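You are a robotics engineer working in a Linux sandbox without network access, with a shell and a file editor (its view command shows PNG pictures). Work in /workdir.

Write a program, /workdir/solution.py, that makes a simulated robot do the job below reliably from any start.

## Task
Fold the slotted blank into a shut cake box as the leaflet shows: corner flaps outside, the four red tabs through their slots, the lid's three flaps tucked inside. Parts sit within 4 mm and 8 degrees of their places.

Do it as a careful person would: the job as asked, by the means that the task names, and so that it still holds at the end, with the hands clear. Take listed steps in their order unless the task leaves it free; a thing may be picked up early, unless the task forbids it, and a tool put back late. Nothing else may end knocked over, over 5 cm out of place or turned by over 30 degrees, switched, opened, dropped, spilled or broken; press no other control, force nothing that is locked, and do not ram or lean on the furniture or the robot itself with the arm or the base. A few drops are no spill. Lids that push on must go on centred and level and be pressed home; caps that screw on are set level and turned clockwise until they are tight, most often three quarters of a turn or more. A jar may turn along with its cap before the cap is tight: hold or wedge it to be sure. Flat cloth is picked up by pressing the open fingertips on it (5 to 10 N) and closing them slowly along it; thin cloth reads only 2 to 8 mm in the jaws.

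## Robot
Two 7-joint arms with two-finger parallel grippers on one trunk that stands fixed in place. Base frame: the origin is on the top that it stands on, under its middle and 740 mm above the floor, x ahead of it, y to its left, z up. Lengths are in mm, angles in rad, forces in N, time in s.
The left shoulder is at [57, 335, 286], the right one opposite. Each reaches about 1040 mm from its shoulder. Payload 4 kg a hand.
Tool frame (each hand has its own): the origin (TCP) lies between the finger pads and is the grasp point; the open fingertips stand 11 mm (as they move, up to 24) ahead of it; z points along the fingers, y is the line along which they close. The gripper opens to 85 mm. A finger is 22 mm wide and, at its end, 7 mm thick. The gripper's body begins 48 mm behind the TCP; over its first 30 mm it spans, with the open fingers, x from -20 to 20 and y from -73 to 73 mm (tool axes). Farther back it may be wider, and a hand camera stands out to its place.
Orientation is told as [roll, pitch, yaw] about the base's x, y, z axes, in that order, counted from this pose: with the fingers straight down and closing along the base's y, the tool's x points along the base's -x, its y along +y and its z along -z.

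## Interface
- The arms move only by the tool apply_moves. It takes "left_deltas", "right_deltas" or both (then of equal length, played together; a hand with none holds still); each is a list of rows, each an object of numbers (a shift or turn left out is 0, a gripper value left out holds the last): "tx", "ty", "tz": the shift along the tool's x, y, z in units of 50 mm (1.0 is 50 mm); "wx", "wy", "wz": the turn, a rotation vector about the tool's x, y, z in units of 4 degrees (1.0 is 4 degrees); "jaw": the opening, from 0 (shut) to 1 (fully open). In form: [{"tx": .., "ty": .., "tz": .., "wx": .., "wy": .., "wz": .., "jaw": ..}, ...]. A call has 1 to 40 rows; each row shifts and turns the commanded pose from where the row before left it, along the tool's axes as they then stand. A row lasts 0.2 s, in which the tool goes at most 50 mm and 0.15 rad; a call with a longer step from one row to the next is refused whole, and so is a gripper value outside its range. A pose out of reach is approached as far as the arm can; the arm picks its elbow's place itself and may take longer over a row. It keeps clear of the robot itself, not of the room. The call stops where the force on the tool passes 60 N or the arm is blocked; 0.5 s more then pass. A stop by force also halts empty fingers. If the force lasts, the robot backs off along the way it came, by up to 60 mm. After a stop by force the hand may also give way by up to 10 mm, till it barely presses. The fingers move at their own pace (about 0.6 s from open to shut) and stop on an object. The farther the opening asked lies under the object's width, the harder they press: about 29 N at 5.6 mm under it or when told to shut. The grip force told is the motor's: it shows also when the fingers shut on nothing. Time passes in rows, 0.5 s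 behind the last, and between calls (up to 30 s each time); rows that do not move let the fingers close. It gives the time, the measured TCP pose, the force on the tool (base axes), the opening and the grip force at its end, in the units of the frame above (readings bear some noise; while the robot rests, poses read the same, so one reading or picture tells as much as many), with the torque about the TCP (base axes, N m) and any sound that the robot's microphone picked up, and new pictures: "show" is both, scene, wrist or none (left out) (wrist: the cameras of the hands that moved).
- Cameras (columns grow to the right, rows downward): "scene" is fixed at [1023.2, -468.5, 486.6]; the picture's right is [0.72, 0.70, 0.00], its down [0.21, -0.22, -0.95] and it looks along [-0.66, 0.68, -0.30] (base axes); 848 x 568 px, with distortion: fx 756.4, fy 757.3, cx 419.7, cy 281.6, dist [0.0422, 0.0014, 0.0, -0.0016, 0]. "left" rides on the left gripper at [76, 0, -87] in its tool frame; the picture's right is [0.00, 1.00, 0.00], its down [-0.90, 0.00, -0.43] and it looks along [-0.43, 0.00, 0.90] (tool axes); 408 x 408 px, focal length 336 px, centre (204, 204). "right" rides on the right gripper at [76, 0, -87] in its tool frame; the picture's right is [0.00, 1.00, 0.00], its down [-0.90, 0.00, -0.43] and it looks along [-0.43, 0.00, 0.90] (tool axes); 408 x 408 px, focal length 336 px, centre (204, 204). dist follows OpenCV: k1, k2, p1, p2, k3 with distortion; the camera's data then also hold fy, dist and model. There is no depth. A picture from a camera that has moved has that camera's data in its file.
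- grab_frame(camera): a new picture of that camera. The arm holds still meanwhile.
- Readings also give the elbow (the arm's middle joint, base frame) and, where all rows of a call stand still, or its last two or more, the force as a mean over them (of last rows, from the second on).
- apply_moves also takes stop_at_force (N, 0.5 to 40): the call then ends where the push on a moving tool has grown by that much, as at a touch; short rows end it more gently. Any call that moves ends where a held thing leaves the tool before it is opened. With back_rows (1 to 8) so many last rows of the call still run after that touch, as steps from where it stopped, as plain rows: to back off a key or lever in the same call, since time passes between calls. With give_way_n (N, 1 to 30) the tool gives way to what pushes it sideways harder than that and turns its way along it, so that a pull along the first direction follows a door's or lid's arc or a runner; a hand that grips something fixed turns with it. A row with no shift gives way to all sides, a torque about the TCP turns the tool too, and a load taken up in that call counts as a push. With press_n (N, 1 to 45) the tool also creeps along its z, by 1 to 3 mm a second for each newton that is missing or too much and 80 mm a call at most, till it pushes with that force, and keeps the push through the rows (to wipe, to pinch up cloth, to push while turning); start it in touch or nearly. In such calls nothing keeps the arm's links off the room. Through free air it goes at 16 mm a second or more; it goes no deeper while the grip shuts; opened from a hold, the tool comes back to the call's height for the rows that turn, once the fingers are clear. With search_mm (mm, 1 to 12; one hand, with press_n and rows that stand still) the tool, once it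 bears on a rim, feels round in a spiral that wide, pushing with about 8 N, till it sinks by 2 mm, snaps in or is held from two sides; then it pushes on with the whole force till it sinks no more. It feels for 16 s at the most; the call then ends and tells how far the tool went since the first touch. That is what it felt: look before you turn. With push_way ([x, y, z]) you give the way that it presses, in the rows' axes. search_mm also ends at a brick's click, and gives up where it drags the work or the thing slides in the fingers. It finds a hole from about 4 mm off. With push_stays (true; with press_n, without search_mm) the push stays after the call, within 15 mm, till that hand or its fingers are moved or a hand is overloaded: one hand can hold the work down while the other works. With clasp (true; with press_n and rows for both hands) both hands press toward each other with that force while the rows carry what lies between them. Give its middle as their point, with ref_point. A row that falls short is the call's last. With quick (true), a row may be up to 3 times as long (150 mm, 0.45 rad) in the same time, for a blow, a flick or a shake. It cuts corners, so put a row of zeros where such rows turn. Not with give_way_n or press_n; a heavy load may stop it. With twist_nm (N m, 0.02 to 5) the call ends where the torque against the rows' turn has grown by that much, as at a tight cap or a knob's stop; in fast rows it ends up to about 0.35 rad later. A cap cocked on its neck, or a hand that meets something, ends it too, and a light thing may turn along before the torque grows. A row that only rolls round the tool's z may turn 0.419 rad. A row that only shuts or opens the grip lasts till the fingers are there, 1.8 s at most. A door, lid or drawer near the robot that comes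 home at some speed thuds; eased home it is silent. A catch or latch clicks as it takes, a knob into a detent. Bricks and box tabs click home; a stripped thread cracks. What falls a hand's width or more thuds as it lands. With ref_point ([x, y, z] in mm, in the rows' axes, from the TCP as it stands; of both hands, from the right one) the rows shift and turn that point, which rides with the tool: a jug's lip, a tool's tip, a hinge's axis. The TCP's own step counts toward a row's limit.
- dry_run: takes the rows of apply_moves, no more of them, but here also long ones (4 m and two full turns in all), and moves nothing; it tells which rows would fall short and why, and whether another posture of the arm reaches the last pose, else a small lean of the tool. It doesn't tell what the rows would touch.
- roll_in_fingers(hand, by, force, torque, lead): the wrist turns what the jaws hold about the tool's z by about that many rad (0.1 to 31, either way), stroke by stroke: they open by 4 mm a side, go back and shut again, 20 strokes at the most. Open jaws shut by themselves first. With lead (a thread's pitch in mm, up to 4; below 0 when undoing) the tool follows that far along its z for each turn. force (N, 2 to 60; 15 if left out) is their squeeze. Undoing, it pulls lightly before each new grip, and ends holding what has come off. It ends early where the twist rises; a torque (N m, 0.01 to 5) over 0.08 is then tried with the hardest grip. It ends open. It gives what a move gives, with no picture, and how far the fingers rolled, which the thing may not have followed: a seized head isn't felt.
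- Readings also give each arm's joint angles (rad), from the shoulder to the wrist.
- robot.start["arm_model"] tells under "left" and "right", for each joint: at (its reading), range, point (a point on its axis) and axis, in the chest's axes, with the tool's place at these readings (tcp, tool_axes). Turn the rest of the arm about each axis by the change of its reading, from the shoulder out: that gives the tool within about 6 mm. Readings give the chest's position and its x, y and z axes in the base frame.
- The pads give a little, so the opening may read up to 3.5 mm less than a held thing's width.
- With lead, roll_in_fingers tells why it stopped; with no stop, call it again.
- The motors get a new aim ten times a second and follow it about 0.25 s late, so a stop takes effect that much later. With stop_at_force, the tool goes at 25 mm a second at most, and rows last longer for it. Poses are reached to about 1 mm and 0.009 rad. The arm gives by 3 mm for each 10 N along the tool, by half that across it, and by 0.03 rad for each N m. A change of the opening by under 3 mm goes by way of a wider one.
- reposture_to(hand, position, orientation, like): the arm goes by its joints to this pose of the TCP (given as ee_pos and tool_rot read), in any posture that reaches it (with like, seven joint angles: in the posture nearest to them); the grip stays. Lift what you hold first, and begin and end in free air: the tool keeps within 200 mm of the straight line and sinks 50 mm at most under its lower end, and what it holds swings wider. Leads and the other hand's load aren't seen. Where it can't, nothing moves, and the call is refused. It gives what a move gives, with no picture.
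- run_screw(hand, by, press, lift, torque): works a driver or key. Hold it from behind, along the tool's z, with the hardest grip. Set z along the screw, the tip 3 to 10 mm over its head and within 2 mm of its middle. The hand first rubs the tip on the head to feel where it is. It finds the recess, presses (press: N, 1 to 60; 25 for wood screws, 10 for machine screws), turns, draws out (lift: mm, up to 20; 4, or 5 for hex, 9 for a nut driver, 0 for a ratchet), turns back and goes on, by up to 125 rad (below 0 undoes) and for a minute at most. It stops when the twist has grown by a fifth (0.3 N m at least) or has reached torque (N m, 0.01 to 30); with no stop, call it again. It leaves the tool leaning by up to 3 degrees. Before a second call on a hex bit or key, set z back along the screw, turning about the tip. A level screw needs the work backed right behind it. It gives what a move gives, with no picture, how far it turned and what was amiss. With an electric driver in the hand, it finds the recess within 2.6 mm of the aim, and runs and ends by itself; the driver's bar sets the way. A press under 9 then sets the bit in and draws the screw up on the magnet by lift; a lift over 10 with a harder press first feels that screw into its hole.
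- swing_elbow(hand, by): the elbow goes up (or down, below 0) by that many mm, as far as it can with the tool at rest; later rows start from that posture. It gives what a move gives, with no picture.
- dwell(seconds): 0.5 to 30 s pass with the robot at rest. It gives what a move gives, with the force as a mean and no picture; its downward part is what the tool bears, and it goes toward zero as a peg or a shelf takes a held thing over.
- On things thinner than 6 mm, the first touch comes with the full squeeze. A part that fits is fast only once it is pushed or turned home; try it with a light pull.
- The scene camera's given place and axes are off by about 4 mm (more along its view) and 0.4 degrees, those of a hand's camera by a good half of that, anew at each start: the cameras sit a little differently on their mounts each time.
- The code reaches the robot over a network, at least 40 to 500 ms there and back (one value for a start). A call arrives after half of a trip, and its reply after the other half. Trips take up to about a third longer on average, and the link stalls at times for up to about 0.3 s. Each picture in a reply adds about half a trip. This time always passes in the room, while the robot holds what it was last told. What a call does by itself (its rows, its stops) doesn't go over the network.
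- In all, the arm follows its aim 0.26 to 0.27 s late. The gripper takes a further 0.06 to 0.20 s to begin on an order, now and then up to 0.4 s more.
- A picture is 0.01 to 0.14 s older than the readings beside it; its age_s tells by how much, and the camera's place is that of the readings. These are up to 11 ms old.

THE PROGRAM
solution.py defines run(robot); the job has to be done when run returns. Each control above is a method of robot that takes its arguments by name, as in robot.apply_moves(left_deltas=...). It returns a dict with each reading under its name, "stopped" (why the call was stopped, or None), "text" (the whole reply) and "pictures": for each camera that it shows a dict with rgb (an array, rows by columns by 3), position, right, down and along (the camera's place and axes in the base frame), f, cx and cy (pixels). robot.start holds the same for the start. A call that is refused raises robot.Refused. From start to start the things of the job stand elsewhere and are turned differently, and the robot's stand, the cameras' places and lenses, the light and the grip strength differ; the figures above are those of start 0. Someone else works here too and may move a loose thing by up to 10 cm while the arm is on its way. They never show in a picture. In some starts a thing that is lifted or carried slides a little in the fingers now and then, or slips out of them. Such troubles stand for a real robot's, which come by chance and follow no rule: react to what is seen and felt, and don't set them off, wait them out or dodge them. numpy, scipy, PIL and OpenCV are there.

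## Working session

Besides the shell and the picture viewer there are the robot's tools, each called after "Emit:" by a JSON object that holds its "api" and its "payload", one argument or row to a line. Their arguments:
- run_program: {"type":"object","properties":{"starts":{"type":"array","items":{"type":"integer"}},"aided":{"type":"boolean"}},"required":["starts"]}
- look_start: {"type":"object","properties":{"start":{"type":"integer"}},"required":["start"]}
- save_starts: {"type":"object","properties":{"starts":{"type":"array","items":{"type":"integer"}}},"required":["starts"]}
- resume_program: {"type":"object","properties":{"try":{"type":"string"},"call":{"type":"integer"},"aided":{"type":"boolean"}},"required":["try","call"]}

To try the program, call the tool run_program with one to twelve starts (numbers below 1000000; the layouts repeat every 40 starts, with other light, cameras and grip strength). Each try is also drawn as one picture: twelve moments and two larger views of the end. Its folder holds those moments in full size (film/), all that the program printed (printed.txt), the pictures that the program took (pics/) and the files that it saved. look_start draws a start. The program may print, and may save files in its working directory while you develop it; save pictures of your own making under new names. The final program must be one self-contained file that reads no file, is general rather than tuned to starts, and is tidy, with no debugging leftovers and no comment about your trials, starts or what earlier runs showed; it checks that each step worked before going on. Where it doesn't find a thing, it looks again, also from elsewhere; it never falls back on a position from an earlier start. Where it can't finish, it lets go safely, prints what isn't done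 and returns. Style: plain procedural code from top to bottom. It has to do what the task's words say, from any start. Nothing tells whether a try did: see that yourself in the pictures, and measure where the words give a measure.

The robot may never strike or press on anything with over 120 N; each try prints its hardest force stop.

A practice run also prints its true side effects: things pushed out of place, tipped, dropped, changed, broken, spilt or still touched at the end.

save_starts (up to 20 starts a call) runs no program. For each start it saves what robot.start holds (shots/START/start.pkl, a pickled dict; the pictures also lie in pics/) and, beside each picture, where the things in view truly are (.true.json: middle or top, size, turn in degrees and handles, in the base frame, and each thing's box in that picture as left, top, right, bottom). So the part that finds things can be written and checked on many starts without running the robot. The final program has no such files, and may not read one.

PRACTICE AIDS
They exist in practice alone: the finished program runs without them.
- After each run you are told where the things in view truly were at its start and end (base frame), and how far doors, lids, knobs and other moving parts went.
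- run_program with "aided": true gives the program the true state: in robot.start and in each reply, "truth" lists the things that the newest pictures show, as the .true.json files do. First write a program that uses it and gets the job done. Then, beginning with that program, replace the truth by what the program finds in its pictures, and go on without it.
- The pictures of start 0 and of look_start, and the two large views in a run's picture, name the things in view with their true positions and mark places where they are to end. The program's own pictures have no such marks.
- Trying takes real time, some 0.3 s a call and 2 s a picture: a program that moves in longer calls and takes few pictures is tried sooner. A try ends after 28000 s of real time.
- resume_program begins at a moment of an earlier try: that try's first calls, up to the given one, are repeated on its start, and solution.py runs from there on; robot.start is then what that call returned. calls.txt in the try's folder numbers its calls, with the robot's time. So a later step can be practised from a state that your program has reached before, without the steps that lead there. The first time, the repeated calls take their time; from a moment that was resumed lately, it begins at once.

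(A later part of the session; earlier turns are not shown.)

```bash
cd /workdir; ls work runs pics; ls runs/016* runs/016*/*| head -60; cat work/lib0.py work/room.py mk.sh
```

```text
pics:

runs:
002_start1
004_start19
005_start19
006_start19
007_start19
008_start19
009_start19
010_start19
011_start19
012_start19
013_start19
014_start19
015_start19
016_start13

work:
an8.py
an8b.py
e1.py
e2.py
e3.py
e3b.py
e3c.py
e4.py
e5.py
e6.py
e7.py
e8.py
geo1.py
k0.py
kin0.py
l.py
lib0.py
mast.py
mot0.py
prim0.py
rect.py
room.py
sheet0.png
sheet1.png
sheet2.png
sheet3.png
survey.py
v.png
v2.png
runs/016_start13/calls.txt
runs/016_start13/film.png
runs/016_start13/post.json
runs/016_start13/printed.txt
runs/016_start13/solution.py

runs/016_start13:
calls.txt
film
film.png
pics
post.json
printed.txt
solution.py

runs/016_start13/film:
00_0s.png
01_14s.png
02_27s.png
03_32s.png
04_45s.png
05_57s.png
06_68s.png
07_80s.png
08_92s.png
09_100s.png
10_113s.png
11_119s.png

runs/016_start13/pics:
000_left.json
000_left.png
000_right.json
000_right.png
000_scene.json
000_scene.png
import numpy as np, cv2, json, time
from scipy.spatial.transform import Rotation as Rot
R_DOWN = np.diag([-1.0, 1.0, -1.0])
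STEP_MM, STEP_RAD = 50.0, np.radians(4.0)
CAM_AT = np.array([76.0, 0, -87.0])

def unit(v):
    v = np.asarray(v, float)
    return v / np.linalg.norm(v)

def rot_of(rpy):
    return Rot.from_euler('xyz', rpy).as_matrix() @ R_DOWN

def rpy_of(R):
    return Rot.from_matrix(R @ R_DOWN).as_euler('xyz')

S = {}
def note(r):
    S['last'] = r
    return r
def meas(h):
    r = S['last']
    return np.array(r[h + '_ee_pos'], float), rot_of(r[h + '_tool_rot'])

def rows_to(p0, R0, p1, R1, mm=45.0, rad=0.14, jaw=None):
    rv = Rot.from_matrix(R0.T @ R1).as_rotvec()
    n = int(max(1, np.ceil(np.linalg.norm(p1 - p0) / mm), np.ceil(np.linalg.norm(rv) / rad)))
    rows = []
    R = R0
    dR = Rot.from_rotvec(rv / n).as_matrix()
    for i in range(n):
        t = R.T @ (p1 - p0) / n / STEP_MM
        w = rv / n / STEP_RAD
        row = dict(tx=t[0], ty=t[1], tz=t[2], wx=w[0], wy=w[1], wz=w[2])
        if jaw is not None: row['jaw'] = jaw
        rows.append({k: float(v) for k, v in row.items()})
        R = R @ dR
    return rows

def go(robot, h, p, R, mm=45.0, rad=0.14, jaw=None, **kw):
    p0, R0 = meas(h)
    rows = rows_to(p0, R0, np.array(p, float), R, mm, rad, jaw)
    for i in range(0, len(rows), 40):
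        r = note(robot.apply_moves(**{h + '_deltas': rows[i:i + 40]}, **kw))
        if r['stopped']: break
    return r
def frame(z, x):
    z = unit(z); x = np.asarray(x, float); x = unit(x - z * (x @ z))
    return np.column_stack([x, np.cross(z, x), z])
def look_pose(cam, along, down):
    along = unit(along); down = np.asarray(down, float); down = unit(down - along * (down @ along))
    right = np.cross(down, along)
    C = np.column_stack([right, down, along])
    Ct = np.column_stack([[0, 1, 0], unit([-0.9026, 0, -0.4305]), unit([-0.4305, 0, 0.9026])])
    R = C @ Ct.T
    return np.asarray(cam, float) - R @ CAM_AT, R

def truth(robot, cam='scene'):
    r = robot.grab_frame(camera=cam)
    d = {t['name'][16:] or 'box': t for t in r['truth'] if 'sturdy' in t['name']}
    b = d.get('box')
    print('TRUTH', b and (b['centre'], b['yaw'], b['tilt']), {''.join(w[0] for w in k.split()): v['now'] for k, v in sorted(d.items()) if 'now' in v and abs(v['now'] - {'ap': 10, 'ab': 16, 'll': 14, 'id': 0}[k[-2:]]) > 0.3 and v['now'] not in (0, 0.1, 12, 14, 16)})
    return d
def boxframe(b):
    a = np.radians(b['yaw'])
    return np.array([b['centre'][0], b['centre'][1], 0.0]), Rot.from_euler('z', a).as_matrix()
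def st(h, tag=''):
    r = S['last']
    print(tag, h, 't', r['time'], r[h + '_ee_pos'], r[h + '_tool_rot'], 'F', r[h + '_wrist_force'], 'open', r[h + '_opening'], r['stopped'], [l for l in r['text'].split('\n') if not l.startswith(('left_', 'right_', 'chest', 'time'))])
def path(robot, h, poses, mm=45.0, rad=0.14, jaw=None, start=None, **kw):
    p0, R0 = start or meas(h)
    rows = []
    for p, R in poses:
        rows += rows_to(p0, R0, np.array(p, float), R, mm, rad, jaw)
        p0, R0 = np.array(p, float), R
    for i in range(0, len(rows), 40):
        r = note(robot.apply_moves(**{h + '_deltas': rows[i:i + 40]}, **kw))
        if r['stopped']: break
    return r
def jump(robot, h, p, R, **kw):
    return note(robot.reposture_to(hand=h, position=[float(v) for v in p], orientation=rpy_of(R).tolist(), **kw))
import json,pickle,numpy as np,cv2
def things(s):
    th={}
    for c in ['scene','left','right']:
        for t in json.load(open(f'../shots/{s}/pics/000_{c}.true.json'))['things']: th[t['name']]=t
    return th
if __name__=='__main__':
    ims=[]
    for s in range(40):
        th=things(s);L=th.get('cake box leaflet');T=th.get('green staff t-shirt');b=th['sturdy cake box']
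        o=''
        if L and T:
            a=np.radians(L['yaw']);R=np.array([[np.cos(a),-np.sin(a)],[np.sin(a),np.cos(a)]])
            o=str(np.round(R.T@(np.array(T['centre'][:2])-L['centre'][:2])))
        print(s,b['centre'][:2],b['yaw'],'L',L and (L['centre'][:2],L['yaw']),'T',T and T['centre'][:2],o)
        P=pickle.load(open(f'../shots/{s}/start.pkl','rb'))['pictures']['scene']
        xs,ys=np.meshgrid(np.arange(900,-700,-5.),np.arange(900,-900,-5.),indexing='ij')
        X=np.stack([xs,ys,0*xs],-1)-P['position']
        z=X@P['along'];u=X@P['right']/z;v=X@P['down']/z
        u=np.where(z>0,u*P['f']+P['cx'],-1);v=v*P['f']+P['cy']
        im=cv2.remap(P['rgb'][:,:,::-1],u.astype('f4'),v.astype('f4'),cv2.INTER_LINEAR)
        f=lambda x,y:(int((900-y)/5),int((900-x)/5))
        for q in [(60,330),(60,-330),(0,0)]: cv2.circle(im,f(*q),10,(0,0,255),1)
        cv2.rectangle(im,f(520,450),f(-50,-450),(0,255,0),1)
        cv2.putText(im,str(s),(5,25),0,0.9,(0,255,255),2)
        ims.append(im)
    sel=[1,3,4,6,7,9,21,22,30,36,38,28,19,2,5]
    cv2.imwrite('v.png',np.vstack([np.hstack([ims[k] for k in sel[i*5:i*5+5]]) for i in range(3)]))
#!/bin/sh
cd /workdir/work; cat lib0.py kin0.py mot0.py prim0.py "$@" > ../solution.py; date
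```

View /workdir/start0/pics/000_scene.png

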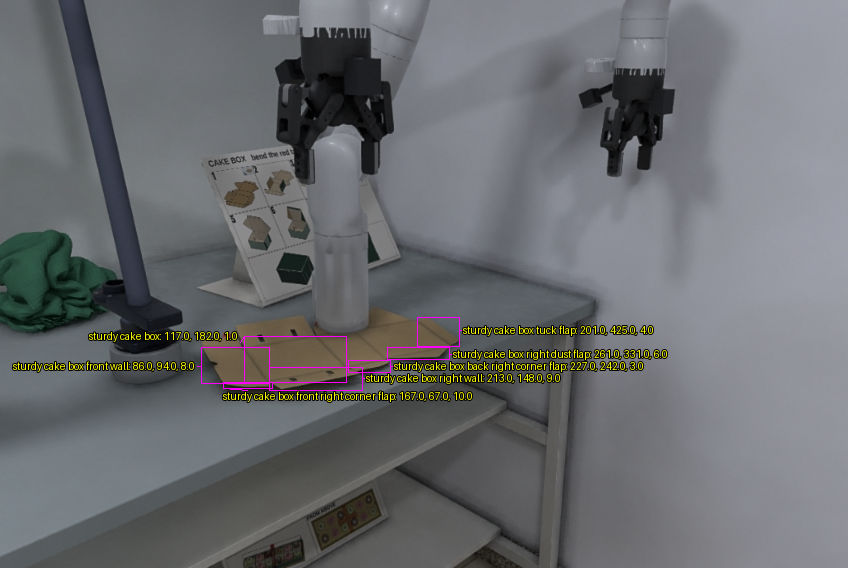

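```bash
cd /workdir; ls runs/00[24]*/pics runs/00[24]*; cat runs/016_start13/post.json | head -c 1500; cat work/prim0.py | head -80
```

```text
runs/002_start1:
pics

runs/002_start1/pics:
000_left.json
000_left.png
000_right.json
000_right.png
000_scene.json
000_scene.png

runs/004_start19:
calls.txt
film
film.png
pics
printed.txt
solution.py

runs/004_start19/pics:
000_left.json
000_left.png
000_right.json
000_right.png
000_scene.json
000_scene.png
007_right.json
007_right.png
010_right.json
010_right.png
013_right.json
013_right.png
[{"p": [322.1544333595056, -6.095179962740705, 189.40421242178692], "R": [[-0.7757371514565579, -0.6308672819029566, -0.015438409064442814], [-0.5031363552410191, 0.6330708605720666, -0.5882814747459979], [0.38090114187916085, -0.44858417060671973, -0.8085088509077887]], "q": [0.665, 0.955, -0.906, 1.262, 0.724, 1.89, 2.243], "e": [332.2, -125.1, 534.8], "t": 6.6, "pm": [323.5, -7.2, 191.3], "rm": [-0.509, 0.386, 0.571]}, {"p": [255.45915754818415, -100.59938101691787, 191.39854715964455], "R": [[0.007892364145906208, -0.9946334951323906, 0.10315968664605814], [-0.8959974846895308, -0.052838644741644125, -0.44090428105417667], [0.44398898411810006, -0.08895104261665973, -0.891606131651856]], "q": [0.37, 0.805, -1.307, 1.862, 0.775, 1.646, 2.782], "e": [341.6, -229.6, 584.3], "t": 9.4, "pm": [255.4, -100.0, 191.3], "rm": [-0.102, 0.457, 1.583]}, {"p": [304.46363709035387, -21.726581851587564, 192.47876444956813], "R": [[-0.21873285015890442, -0.9122068173017157, -0.34646018924204897], [-0.9664430438732511, 0.25153630194870524, -0.052128032295251356], [0.1346988612066459, 0.3234319267948727, -0.9366151853986721]], "q": [0.061, 1.045, -1.477, 1.573, 0.684, 1.539, 2.899], "e": [423.5, -321.0, 503.7], "t": 11.0, "pm": [304.1, -21.1, 192.5], "rm":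 [0.337, 0.136, 1.345]}, {"p": [335.00867679481706, 180.63404396281766, 191.45188322831365], "R": [[0.22510373434976946, -0.914156864918437, -0.3371135344424535], [-0.8965507911309233, -0.32980531220622394, 0.29567741706642203], [-0.381477
Z = np.array([0, 0, 1.0])
def fit_box(tr):
    piv = {'back left corner flap': (-71, 94.9), 'back right corner flap': (71, 94.9), 'back wall': (0, 61), 'front wall': (0, -61), 'left wall': (-69, 0), 'right wall': (69, 0), 'lid': (0, 128), 'tuck flap': (0, 248)}
    d = {t['name'][16:] or 'box': t for t in tr if 'sturdy' in t['name']}
    flat = 'back wall' in d and abs(d['back wall']['now']) < 1 and ('lid' not in d or abs(d['lid']['now']) < 1)
    keys = [k for k in piv if k in d and (flat or k.endswith('wall'))]
    A = np.array([piv[k] for k in keys], float); Bp = np.array([d[k]['pivot'][:2] for k in keys], float)
    a, b = A - A.mean(0), Bp - Bp.mean(0)
    yaw = np.arctan2((a[:, 0] * b[:, 1] - a[:, 1] * b[:, 0]).sum(), (a * b).sum())
    B = Rot.from_euler('z', yaw).as_matrix()
    return np.r_[Bp.mean(0) - B[:2, :2] @ A.mean(0), 0], B
def tip_corners(R):
    return np.array([[sx * 11, sy * 7, 0] for sx in (-1, 1) for sy in (-1, 1)]) @ R.T
def fold_tip(R, hinge, u, n, L, ang, d, press=0.0):
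    """closed fingertip's middle so that the panel (hinge point, flat direction u, fold direction n) stands at ang"""
    a = np.radians(ang)
    e, m = u * np.cos(a) + n * np.sin(a), n * np.cos(a) - u * np.sin(a)
    ax = np.cross(u, n)
    f = -R[:, 2]; f = unit(f - ax * (f @ ax))
    C = tip_corners(R)
    lead = np.cross(ax, f)
    if f @ m > 0:
        v = C[np.argmax(C @ lead)]
        p = hinge + L * e - m - d * f + press * lead
    else:
        v = C[np.argmax(C @ m)]
        p = hinge + (L - d) * e - m
    return p - (v - ax * (v @ ax))
def finger_corners(R, w, side):
    return np.array([[sx * 11, side * (w / 2 + t), 0] for sx in (-1, 1) for t in (0, 7)]) @ R.T
def rollz(R, deg):
    return R @ Rot.from_euler('z', deg, degrees=True).as_matrix()
def vblock(R, w, anchor, inward, along):
    """tip middle with the wall finger's leading corner at anchor; also the flap finger's reach along `along`"""
    side = 1 if R[:, 1] @ along > 0 else -1
    A = finger_corners(R, w, side); Bc = finger_corners(R, w, -side)
    a = A[np.argmax(A @ inward - 1e-3 * (A @ along))]
    tip = anchor - a
    return tip, (tip + Bc)[np.argmax(Bc @ along + 1e-3 * Bc @ inward)]
```

View /workdir/runs/004_start19/pics/007_right.png

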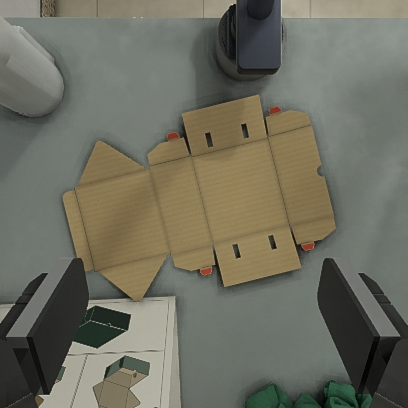

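View /workdir/runs/004_start19/pics/010_right.png

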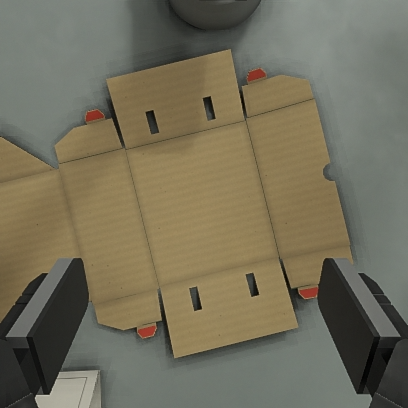

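View /workdir/runs/004_start19/pics/013_right.png

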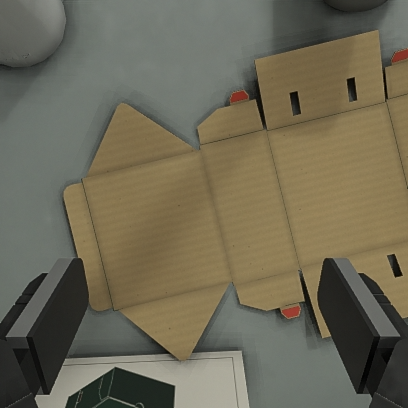

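```bash
cd /workdir; cat > solution.py <<'E'
import time, os
import numpy as np
def run(robot):
    t = time.time(); print('begin %.0f' % (t % 10000), os.cpu_count())
    for i in range(3):
        robot.apply_moves(left_deltas=[{'tz': -0.02 * (-1) ** i}] * 40)
    print('24 s of rows: %.1f' % (time.time() - t)); t = time.time()
    robot.grab_frame(camera='left'); print('hand picture %.1f' % (time.time() - t)); t = time.time()
    robot.grab_frame(camera='right'); print('hand picture %.1f' % (time.time() - t)); t = time.time()
    robot.grab_frame(camera='scene'); print('scene picture %.1f' % (time.time() - t)); t = time.time()
    a = np.random.rand(2000, 2000)
    for i in range(20): np.arctan2(a, a.T)
    print('compute %.1f' % (time.time() - t), 'end %.0f' % (time.time() % 10000))
E
python3 -c "
import numpy as np,time
t=time.time();a = np.random.rand(2000, 2000)
for i in range(20): np.arctan2(a, a.T)
print(time.time()-t)"
```

```text
0.864147424697876
```

Emit:
{"api": "run_program", "payload": {
  "starts": [19,13,1,2],
  "aided": true
}}

```text
start 19: the program ran to its end; ended at 29 s after 6 calls; force stops 0; side effects: none; picture: runs/017_start19/film.png
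truly, at the start (base frame, mm): sturdy cake box middle [220.0, -12.0, 1.0], turned -166.0 degrees; cake box leaflet middle [487.0, -317.0, 133.0], turned -87.0 degrees; green staff t-shirt middle [607.0, 143.0, 44.0], its own corners (two of the hem, then the upper outer ends) [[513.0, 135.0, 4.0], [617.0, 162.0, 2.0], [526.0, 14.0, 12.0], [538.0, 202.0, 1.0]], the middle of its top edge [717.0, 111.0, 5.0], 12% lying open; sturdy cake box left dust flap middle [350.0, -174.0, 6.0], turned to 14.0 degrees (shut 90.0, open 0.0); sturdy cake box front left tab middle [304.0, 90.0, 12.0], turned to 16.0 degrees (shut 84.0, open 0.0); sturdy cake box back left tab middle [342.0, -64.0, 8.0], turned to 16.0 degrees (shut 84.0, open 0.0); sturdy cake box tuck flap middle [282.0, -262.0, 4.0], turned to 16.0 degrees (shut 90.0, open 0.0); sturdy cake box back left corner flap middle [325.0, -82.0, 3.0], turned to 10.0 degrees (shut 90.0, open 0.0); sturdy cake box front left corner flap middle [280.0, 98.0, 10.0], turned to 10.0 degrees (shut 90.0, open 0.0); sturdy cake box lid middle [265.0, -194.0, 1.0], turned to -0.0 degrees (shut 90.0, open 0.0); sturdy cake box left wall middle [319.0, 13.0, 9.0], turned to 14.0 degrees (shut 90.0, open 0.0); sturdy cake box back wall middle [243.0, -103.0, 1.0], turned to -0.0 degrees (shut 90.0, open 0.0); sturdy cake box right dust flap middle [181.0, -215.0, 6.0], turned to 14.0 degrees (shut 90.0, open 0.0); sturdy cake box front wall middle [198.0, 79.0, 8.0], turned to 12.0 degrees (shut 90.0, open 0.0); sturdy cake box back right corner flap middle [160.0, -123.0, 3.0], turned to 10.0 degrees (shut 90.0, open 0.0)
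truly, at the end (base frame, mm): sturdy cake box middle [220.0, -12.0, 1.0], turned -166.0 degrees; cake box leaflet middle [487.0, -317.0, 133.0], turned -87.0 degrees; green staff t-shirt middle [607.0, 143.0, 44.0], its own corners (two of the hem, then the upper outer ends) [[513.0, 135.0, 4.0], [617.0, 162.0, 2.0], [526.0, 14.0, 12.0], [538.0, 202.0, 1.0]], the middle of its top edge [717.0, 111.0, 5.0], 12% lying open; sturdy cake box left dust flap middle [350.0, -174.0, 6.0], turned to 14.0 degrees (shut 90.0, open 0.0); sturdy cake box back left tab middle [342.0, -64.0, 8.0], turned to 16.0 degrees (shut 84.0, open 0.0); sturdy cake box tuck flap middle [282.0, -262.0, 4.0], turned to 16.0 degrees (shut 90.0, open 0.0); sturdy cake box back left corner flap middle [325.0, -82.0, 3.0], turned to 10.0 degrees (shut 90.0, open 0.0); sturdy cake box lid middle [265.0, -194.0, 1.0], turned to -0.0 degrees (shut 90.0, open 0.0); sturdy cake box front left tab middle [304.0, 90.0, 12.0], turned to 16.0 degrees (shut 84.0, open 0.0); sturdy cake box front left corner flap middle [280.0, 98.0, 10.0], turned to 10.0 degrees (shut 90.0, open 0.0); sturdy cake box back wall middle [243.0, -103.0, 1.0], turned to -0.0 degrees (shut 90.0, open 0.0); sturdy cake box left wall middle [319.0, 13.0, 9.0], turned to 14.0 degrees (shut 90.0, open 0.0); sturdy cake box right dust flap middle [181.0, -215.0, 6.0], turned to 14.0 degrees (shut 90.0, open 0.0); sturdy cake box front wall middle [198.0, 79.0, 8.0], turned to 12.0 degrees (shut 90.0, open 0.0); sturdy cake box back right corner flap middle [160.0, -123.0, 3.0], turned to 10.0 degrees (shut 90.0, open 0.0)
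truly, parts that move: sturdy cake box left dust flap turns from 90 (shut) to 0 (open) degrees: 14 at the start, 14 to 14 on the way, 14 at the end; sturdy cake box front left tab turns from 84 (shut) to 0 (open) degrees: 16 at the start, 16 to 16 on the way, 16 at the end; sturdy cake box back left tab turns from 84 (shut) to 0 (open) degrees: 16 at the start, 16 to 16 on the way, 16 at the end; sturdy cake box tuck flap turns from 90 (shut) to 0 (open) degrees: 16 at the start, 16 to 16 on the way, 16 at the end; sturdy cake box back left corner flap turns from 90 (shut) to 0 (open) degrees: 10 at the start, 10 to 10 on the way, 10 at the end; sturdy cake box front left corner flap turns from 90 (shut) to 0 (open) degrees: 10 at the start, 10 to 10 on the way, 10 at the end; sturdy cake box lid turns from 90 (shut) to 0 (open) degrees: -0 at the start, -0 to -0 on the way, -0 at the end; sturdy cake box left wall turns from 90 (shut) to 0 (open) degrees: 14 at the start, 14 to 14 on the way, 14 at the end
begin 6334 2
24 s of rows: 24.2
hand picture 2.0
hand picture 1.0
scene picture 2.5
compute 0.7 end 6365

start 13: the program ran to its end; ended at 26 s after 6 calls; force stops 0; side effects: none; picture: runs/017_start13/film.png
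truly, at the start (base frame, mm): sturdy cake box middle [133.0, -26.0, 1.0], turned 79.0 degrees; sturdy cake box front right corner flap middle [240.0, 38.0, 10.0], turned to 10.0 degrees (shut 90.0, open 0.0); sturdy cake box front right tab middle [230.0, 61.0, 12.0], turned to 16.0 degrees (shut 84.0, open 0.0); sturdy cake box front wall middle [224.0, -45.0, 8.0], turned to 12.0 degrees (shut 90.0, open 0.0); sturdy cake box right wall middle [153.0, 74.0, 9.0], turned to 14.0 degrees (shut 90.0, open 0.0); sturdy cake box front left corner flap middle [206.0, -128.0, 10.0], turned to 10.0 degrees (shut 90.0, open 0.0); sturdy cake box front left tab middle [189.0, -145.0, 12.0], turned to 16.0 degrees (shut 84.0, open 0.0)
truly, at the end (base frame, mm): sturdy cake box middle [133.0, -26.0, 1.0], turned 79.0 degrees; sturdy cake box front right tab middle [230.0, 61.0, 12.0], turned to 16.0 degrees (shut 84.0, open 0.0); sturdy cake box front right corner flap middle [240.0, 38.0, 10.0], turned to 10.0 degrees (shut 90.0, open 0.0); sturdy cake box front left corner flap middle [206.0, -128.0, 10.0], turned to 10.0 degrees (shut 90.0, open 0.0); sturdy cake box front left tab middle [189.0, -145.0, 12.0], turned to 16.0 degrees (shut 84.0, open 0.0); sturdy cake box front wall middle [224.0, -45.0, 8.0], turned to 12.0 degrees (shut 90.0, open 0.0); sturdy cake box right wall middle [153.0, 74.0, 9.0], turned to 14.0 degrees (shut 90.0, open 0.0)
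truly, parts that move: sturdy cake box front right corner flap turns from 90 (shut) to 0 (open) degrees: 10 at the start, 10 to 10 on the way, 10 at the end; sturdy cake box front right tab turns from 84 (shut) to 0 (open) degrees: 16 at the start, 16 to 16 on the way, 16 at the end; sturdy cake box front wall turns from 90 (shut) to 0 (open) degrees: 12 at the start, 12 to 12 on the way, 12 at the end; sturdy cake box right wall turns from 90 (shut) to 0 (open) degrees: 14 at the start, 14 to 14 on the way, 14 at the end; sturdy cake box front left corner flap turns from 90 (shut) to 0 (open) degrees: 10 at the start, 10 to 10 on the way, 10 at the end; sturdy cake box front left tab turns from 84 (shut) to 0 (open) degrees: 16 at the start, 16 to 16 on the way, 16 at the end
begin 6335 2
24 s of rows: 23.1
hand picture 1.4
hand picture 0.7
scene picture 2.2
compute 1.1 end 6363

start 1: the program ran to its end; ended at 28 s after 6 calls; force stops 0; side effects: none; picture: runs/017_start1/film.png
truly, at the start (base frame, mm): sturdy cake box middle [237.0, -346.0, 1.0], turned -128.0 degrees; green staff t-shirt middle [399.0, 176.0, 44.0], its own corners (two of the hem, then the upper outer ends) [[338.0, 104.0, 4.0], [393.0, 197.0, 2.0], [433.0, 28.0, 12.0], [308.0, 170.0, 1.0]], the middle of its top edge [500.0, 232.0, 5.0], 12% lying open; sturdy cake box tuck flap middle [439.0, -506.0, 4.0], turned to 16.0 degrees (shut 90.0, open 0.0); sturdy cake box lid middle [385.0, -463.0, 1.0], turned to -0.0 degrees (shut 90.0, open 0.0); sturdy cake box right dust flap middle [331.0, -531.0, 6.0], turned to 14.0 degrees (shut 90.0, open 0.0); sturdy cake box left dust flap middle [439.0, -395.0, 6.0], turned to 14.0 degrees (shut 90.0, open 0.0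); sturdy cake box back wall middle [312.0, -405.0, 1.0], turned to -0.0 degrees (shut 90.0, open 0.0); sturdy cake box back right corner flap middle [258.0, -470.0, 3.0], turned to 10.0 degrees (shut 90.0, open 0.0); sturdy cake box back right tab middle [235.0, -479.0, 8.0], turned to 16.0 degrees (shut 84.0, open 0.0); sturdy cake box back left corner flap middle [363.0, -337.0, 3.0], turned to 10.0 degrees (shut 90.0, open 0.0); sturdy cake box back left tab middle [366.0, -313.0, 8.0], turned to 16.0 degrees (shut 84.0, open 0.0); sturdy cake box right wall middle [174.0, -426.0, 9.0], turned to 14.0 degrees (shut 90.0, open 0.0); cake box leaflet middle [625.0, -225.0, 133.0], turned -44.0 degrees; sturdy cake box left wall middle [301.0, -266.0, 9.0], turned to 14.0 degrees (shut 90.0, open 0.0)
truly, at the end (base frame, mm): sturdy cake box middle [237.0, -346.0, 1.0], turned -128.0 degrees; sturdy cake box tuck flap middle [439.0, -506.0, 4.0], turned to 16.0 degrees (shut 90.0, open 0.0); green staff t-shirt middle [399.0, 176.0, 44.0], its own corners (two of the hem, then the upper outer ends) [[338.0, 104.0, 4.0], [393.0, 197.0, 2.0], [433.0, 28.0, 12.0], [308.0, 170.0, 1.0]], the middle of its top edge [500.0, 232.0, 5.0], 12% lying open; sturdy cake box lid middle [385.0, -463.0, 1.0], turned to -0.0 degrees (shut 90.0, open 0.0); sturdy cake box right dust flap middle [331.0, -531.0, 6.0], turned to 14.0 degrees (shut 90.0, open 0.0); sturdy cake box left dust flap middle [439.0, -395.0, 6.0], turned to 14.0 degrees (shut 90.0, open 0.0); sturdy cake box back wall middle [312.0, -405.0, 1.0], turned to -0.0 degrees (shut 90.0, open 0.0); sturdy cake box back right corner flap middle [258.0, -470.0, 3.0], turned to 10.0 degrees (shut 90.0, open 0.0);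 sturdy cake box back right tab middle [235.0, -479.0, 8.0], turned to 16.0 degrees (shut 84.0, open 0.0); sturdy cake box back left corner flap middle [363.0, -337.0, 3.0], turned to 10.0 degrees (shut 90.0, open 0.0); sturdy cake box back left tab middle [366.0, -313.0, 8.0], turned to 16.0 degrees (shut 84.0, open 0.0); sturdy cake box right wall middle [174.0, -426.0, 9.0], turned to 14.0 degrees (shut 90.0, open 0.0); cake box leaflet middle [625.0, -225.0, 133.0], turned -44.0 degrees; sturdy cake box left wall middle [301.0, -266.0, 9.0], turned to 14.0 degrees (shut 90.0, open 0.0)
truly, parts that move: sturdy cake box tuck flap turns from 90 (shut) to 0 (open) degrees: 16 at the start, 16 to 16 on the way, 16 at the end; sturdy cake box lid turns from 90 (shut) to 0 (open) degrees: -0 at the start, -0 to -0 on the way, -0 at the end; sturdy cake box right dust flap turns from 90 (shut) to 0 (open) degrees: 14 at the start, 14 to 14 on the way, 14 at the end; sturdy cake box left dust flap turns from 90 (shut) to 0 (open) degrees: 14 at the start, 14 to 14 on the way, 14 at the end; sturdy cake box back wall turns from 90 (shut) to 0 (open) degrees: -0 at the start, -0 to -0 on the way, -0 at the end; sturdy cake box back right corner flap turns from 90 (shut) to 0 (open) degrees: 10 at the start, 10 to 10 on the way, 10 at the end; sturdy cake box back right tab turns from 84 (shut) to 0 (open) degrees: 16 at the start, 16 to 16 on the way, 16 at the end; sturdy cake box back left corner flap turns from 90 (shut) to 0 (open) degrees: 10 at the start, 10 to 10 on the way, 10 at the end
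begin 6337 2
24 s of rows: 24.4
hand picture 1.7
hand picture 1.1
scene picture 2.3
compute 0.8 end 6367

start 2: the program ran to its end; ended at 28 s after 6 calls; force stops 0; side effects: none; picture: runs/017_start2/film.png
truly, at the start (base frame, mm): sturdy cake box middle [221.0, 45.0, 1.0], turned 13.0 degrees; cake box leaflet middle [492.0, -159.0, 133.0], turned -97.0 degrees; green staff t-shirt middle [607.0, 243.0, 44.0], its own corners (two of the hem, then the upper outer ends) [[513.0, 234.0, 4.0], [617.0, 261.0, 2.0], [526.0, 114.0, 12.0], [538.0, 302.0, 1.0]], the middle of its top edge [717.0, 210.0, 5.0], 12% lying open; sturdy cake box front right tab middle [342.0, -7.0, 12.0], turned to 16.0 degrees (shut 84.0, open 0.0); sturdy cake box front right corner flap middle [324.0, -25.0, 10.0], turned to 10.0 degrees (shut 90.0, open 0.0); sturdy cake box back right tab middle [305.0, 147.0, 8.0], turned to 16.0 degrees (shut 84.0, open 0.0); sturdy cake box front wall middle [242.0, -46.0, 8.0], turned to 12.0 degrees (shut 90.0, open 0.0); sturdy cake box right dust flap middle [262.0, 248.0, 6.0], turned to 14.0 degrees (shut 90.0, open 0.0); sturdy cake box back right corner flap middle [282.0, 155.0, 3.0], turned to 10.0 degrees (shut 90.0, open 0.0); sturdy cake box right wall middle [320.0, 68.0, 9.0], turned to 14.0 degrees (shut 90.0, open 0.0); sturdy cake box front left corner flap middle [159.0, -64.0, 10.0], turned to 10.0 degrees (shut 90.0, open 0.0); sturdy cake box lid middle [178.0, 228.0, 1.0], turned to -0.0 degrees (shut 90.0, open 0.0); sturdy cake box front left tab middle [136.0, -56.0, 12.0], turned to 16.0 degrees (shut 84.0, open 0.0); sturdy cake box back wall middle [199.0, 137.0, 1.0], turned to -0.0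 degrees (shut 90.0, open 0.0); sturdy cake box left wall middle [121.0, 21.0, 9.0], turned to 14.0 degrees (shut 90.0, open 0.0)
truly, at the end (base frame, mm): sturdy cake box middle [221.0, 45.0, 1.0], turned 13.0 degrees; cake box leaflet middle [492.0, -159.0, 133.0], turned -97.0 degrees; green staff t-shirt middle [607.0, 243.0, 44.0], its own corners (two of the hem, then the upper outer ends) [[513.0, 234.0, 4.0], [617.0, 261.0, 2.0], [526.0, 114.0, 12.0], [538.0, 302.0, 1.0]], the middle of its top edge [717.0, 210.0, 5.0], 12% lying open; sturdy cake box front right tab middle [342.0, -7.0, 12.0], turned to 16.0 degrees (shut 84.0, open 0.0); sturdy cake box front right corner flap middle [324.0, -25.0, 10.0], turned to 10.0 degrees (shut 90.0, open 0.0); sturdy cake box front wall middle [242.0, -46.0, 8.0], turned to 12.0 degrees (shut 90.0, open 0.0); sturdy cake box right wall middle [320.0, 68.0, 9.0], turned to 14.0 degrees (shut 90.0, open 0.0); sturdy cake box back right tab middle [305.0, 147.0, 8.0], turned to 16.0 degrees (shut 84.0, open 0.0); sturdy cake box back right corner flap middle [282.0, 155.0, 3.0], turned to 10.0 degrees (shut 90.0, open 0.0); sturdy cake box front left corner flap middle [159.0, -64.0, 10.0], turned to 10.0 degrees (shut 90.0, open 0.0); sturdy cake box front left tab middle [136.0, -56.0, 12.0], turned to 16.0 degrees (shut 84.0, open 0.0); sturdy cake box lid middle [178.0, 228.0, 1.0], turned to -0.0 degrees (shut 90.0, open 0.0); sturdy cake box back wall middle [199.0, 137.0, 1.0], turned to -0.0 degrees (shut 90.0, open 0.0); sturdy cake box left wall middle [121.0, 21.0, 9.0], turned to 14.0 degrees (shut 90.0, open 0.0)
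truly, parts that move: sturdy cake box front right tab turns from 84 (shut) to 0 (open) degrees: 16 at the start, 16 to 16 on the way, 16 at the end; sturdy cake box front right corner flap turns from 90 (shut) to 0 (open) degrees: 10 at the start, 10 to 10 on the way, 10 at the end; sturdy cake box back right tab turns from 84 (shut) to 0 (open) degrees: 16 at the start, 16 to 16 on the way, 16 at the end; sturdy cake box front wall turns from 90 (shut) to 0 (open) degrees: 12 at the start, 12 to 12 on the way, 12 at the end; sturdy cake box right dust flap turns from 90 (shut) to 0 (open) degrees: 14 at the start, 14 to 14 on the way, 14 at the end; sturdy cake box back right corner flap turns from 90 (shut) to 0 (open) degrees: 10 at the start, 10 to 10 on the way, 10 at the end; sturdy cake box right wall turns from 90 (shut) to 0 (open) degrees: 14 at the start, 14 to 14 on the way, 14 at the end; sturdy cake box front left corner flap turns from 90 (shut) to 0 (open) degrees: 10 at the start, 10 to 10 on the way, 10 at the end
begin 6334 2
24 s of rows: 23.6
hand picture 1.8
hand picture 1.1
scene picture 2.2
compute 0.9 end 6364
```

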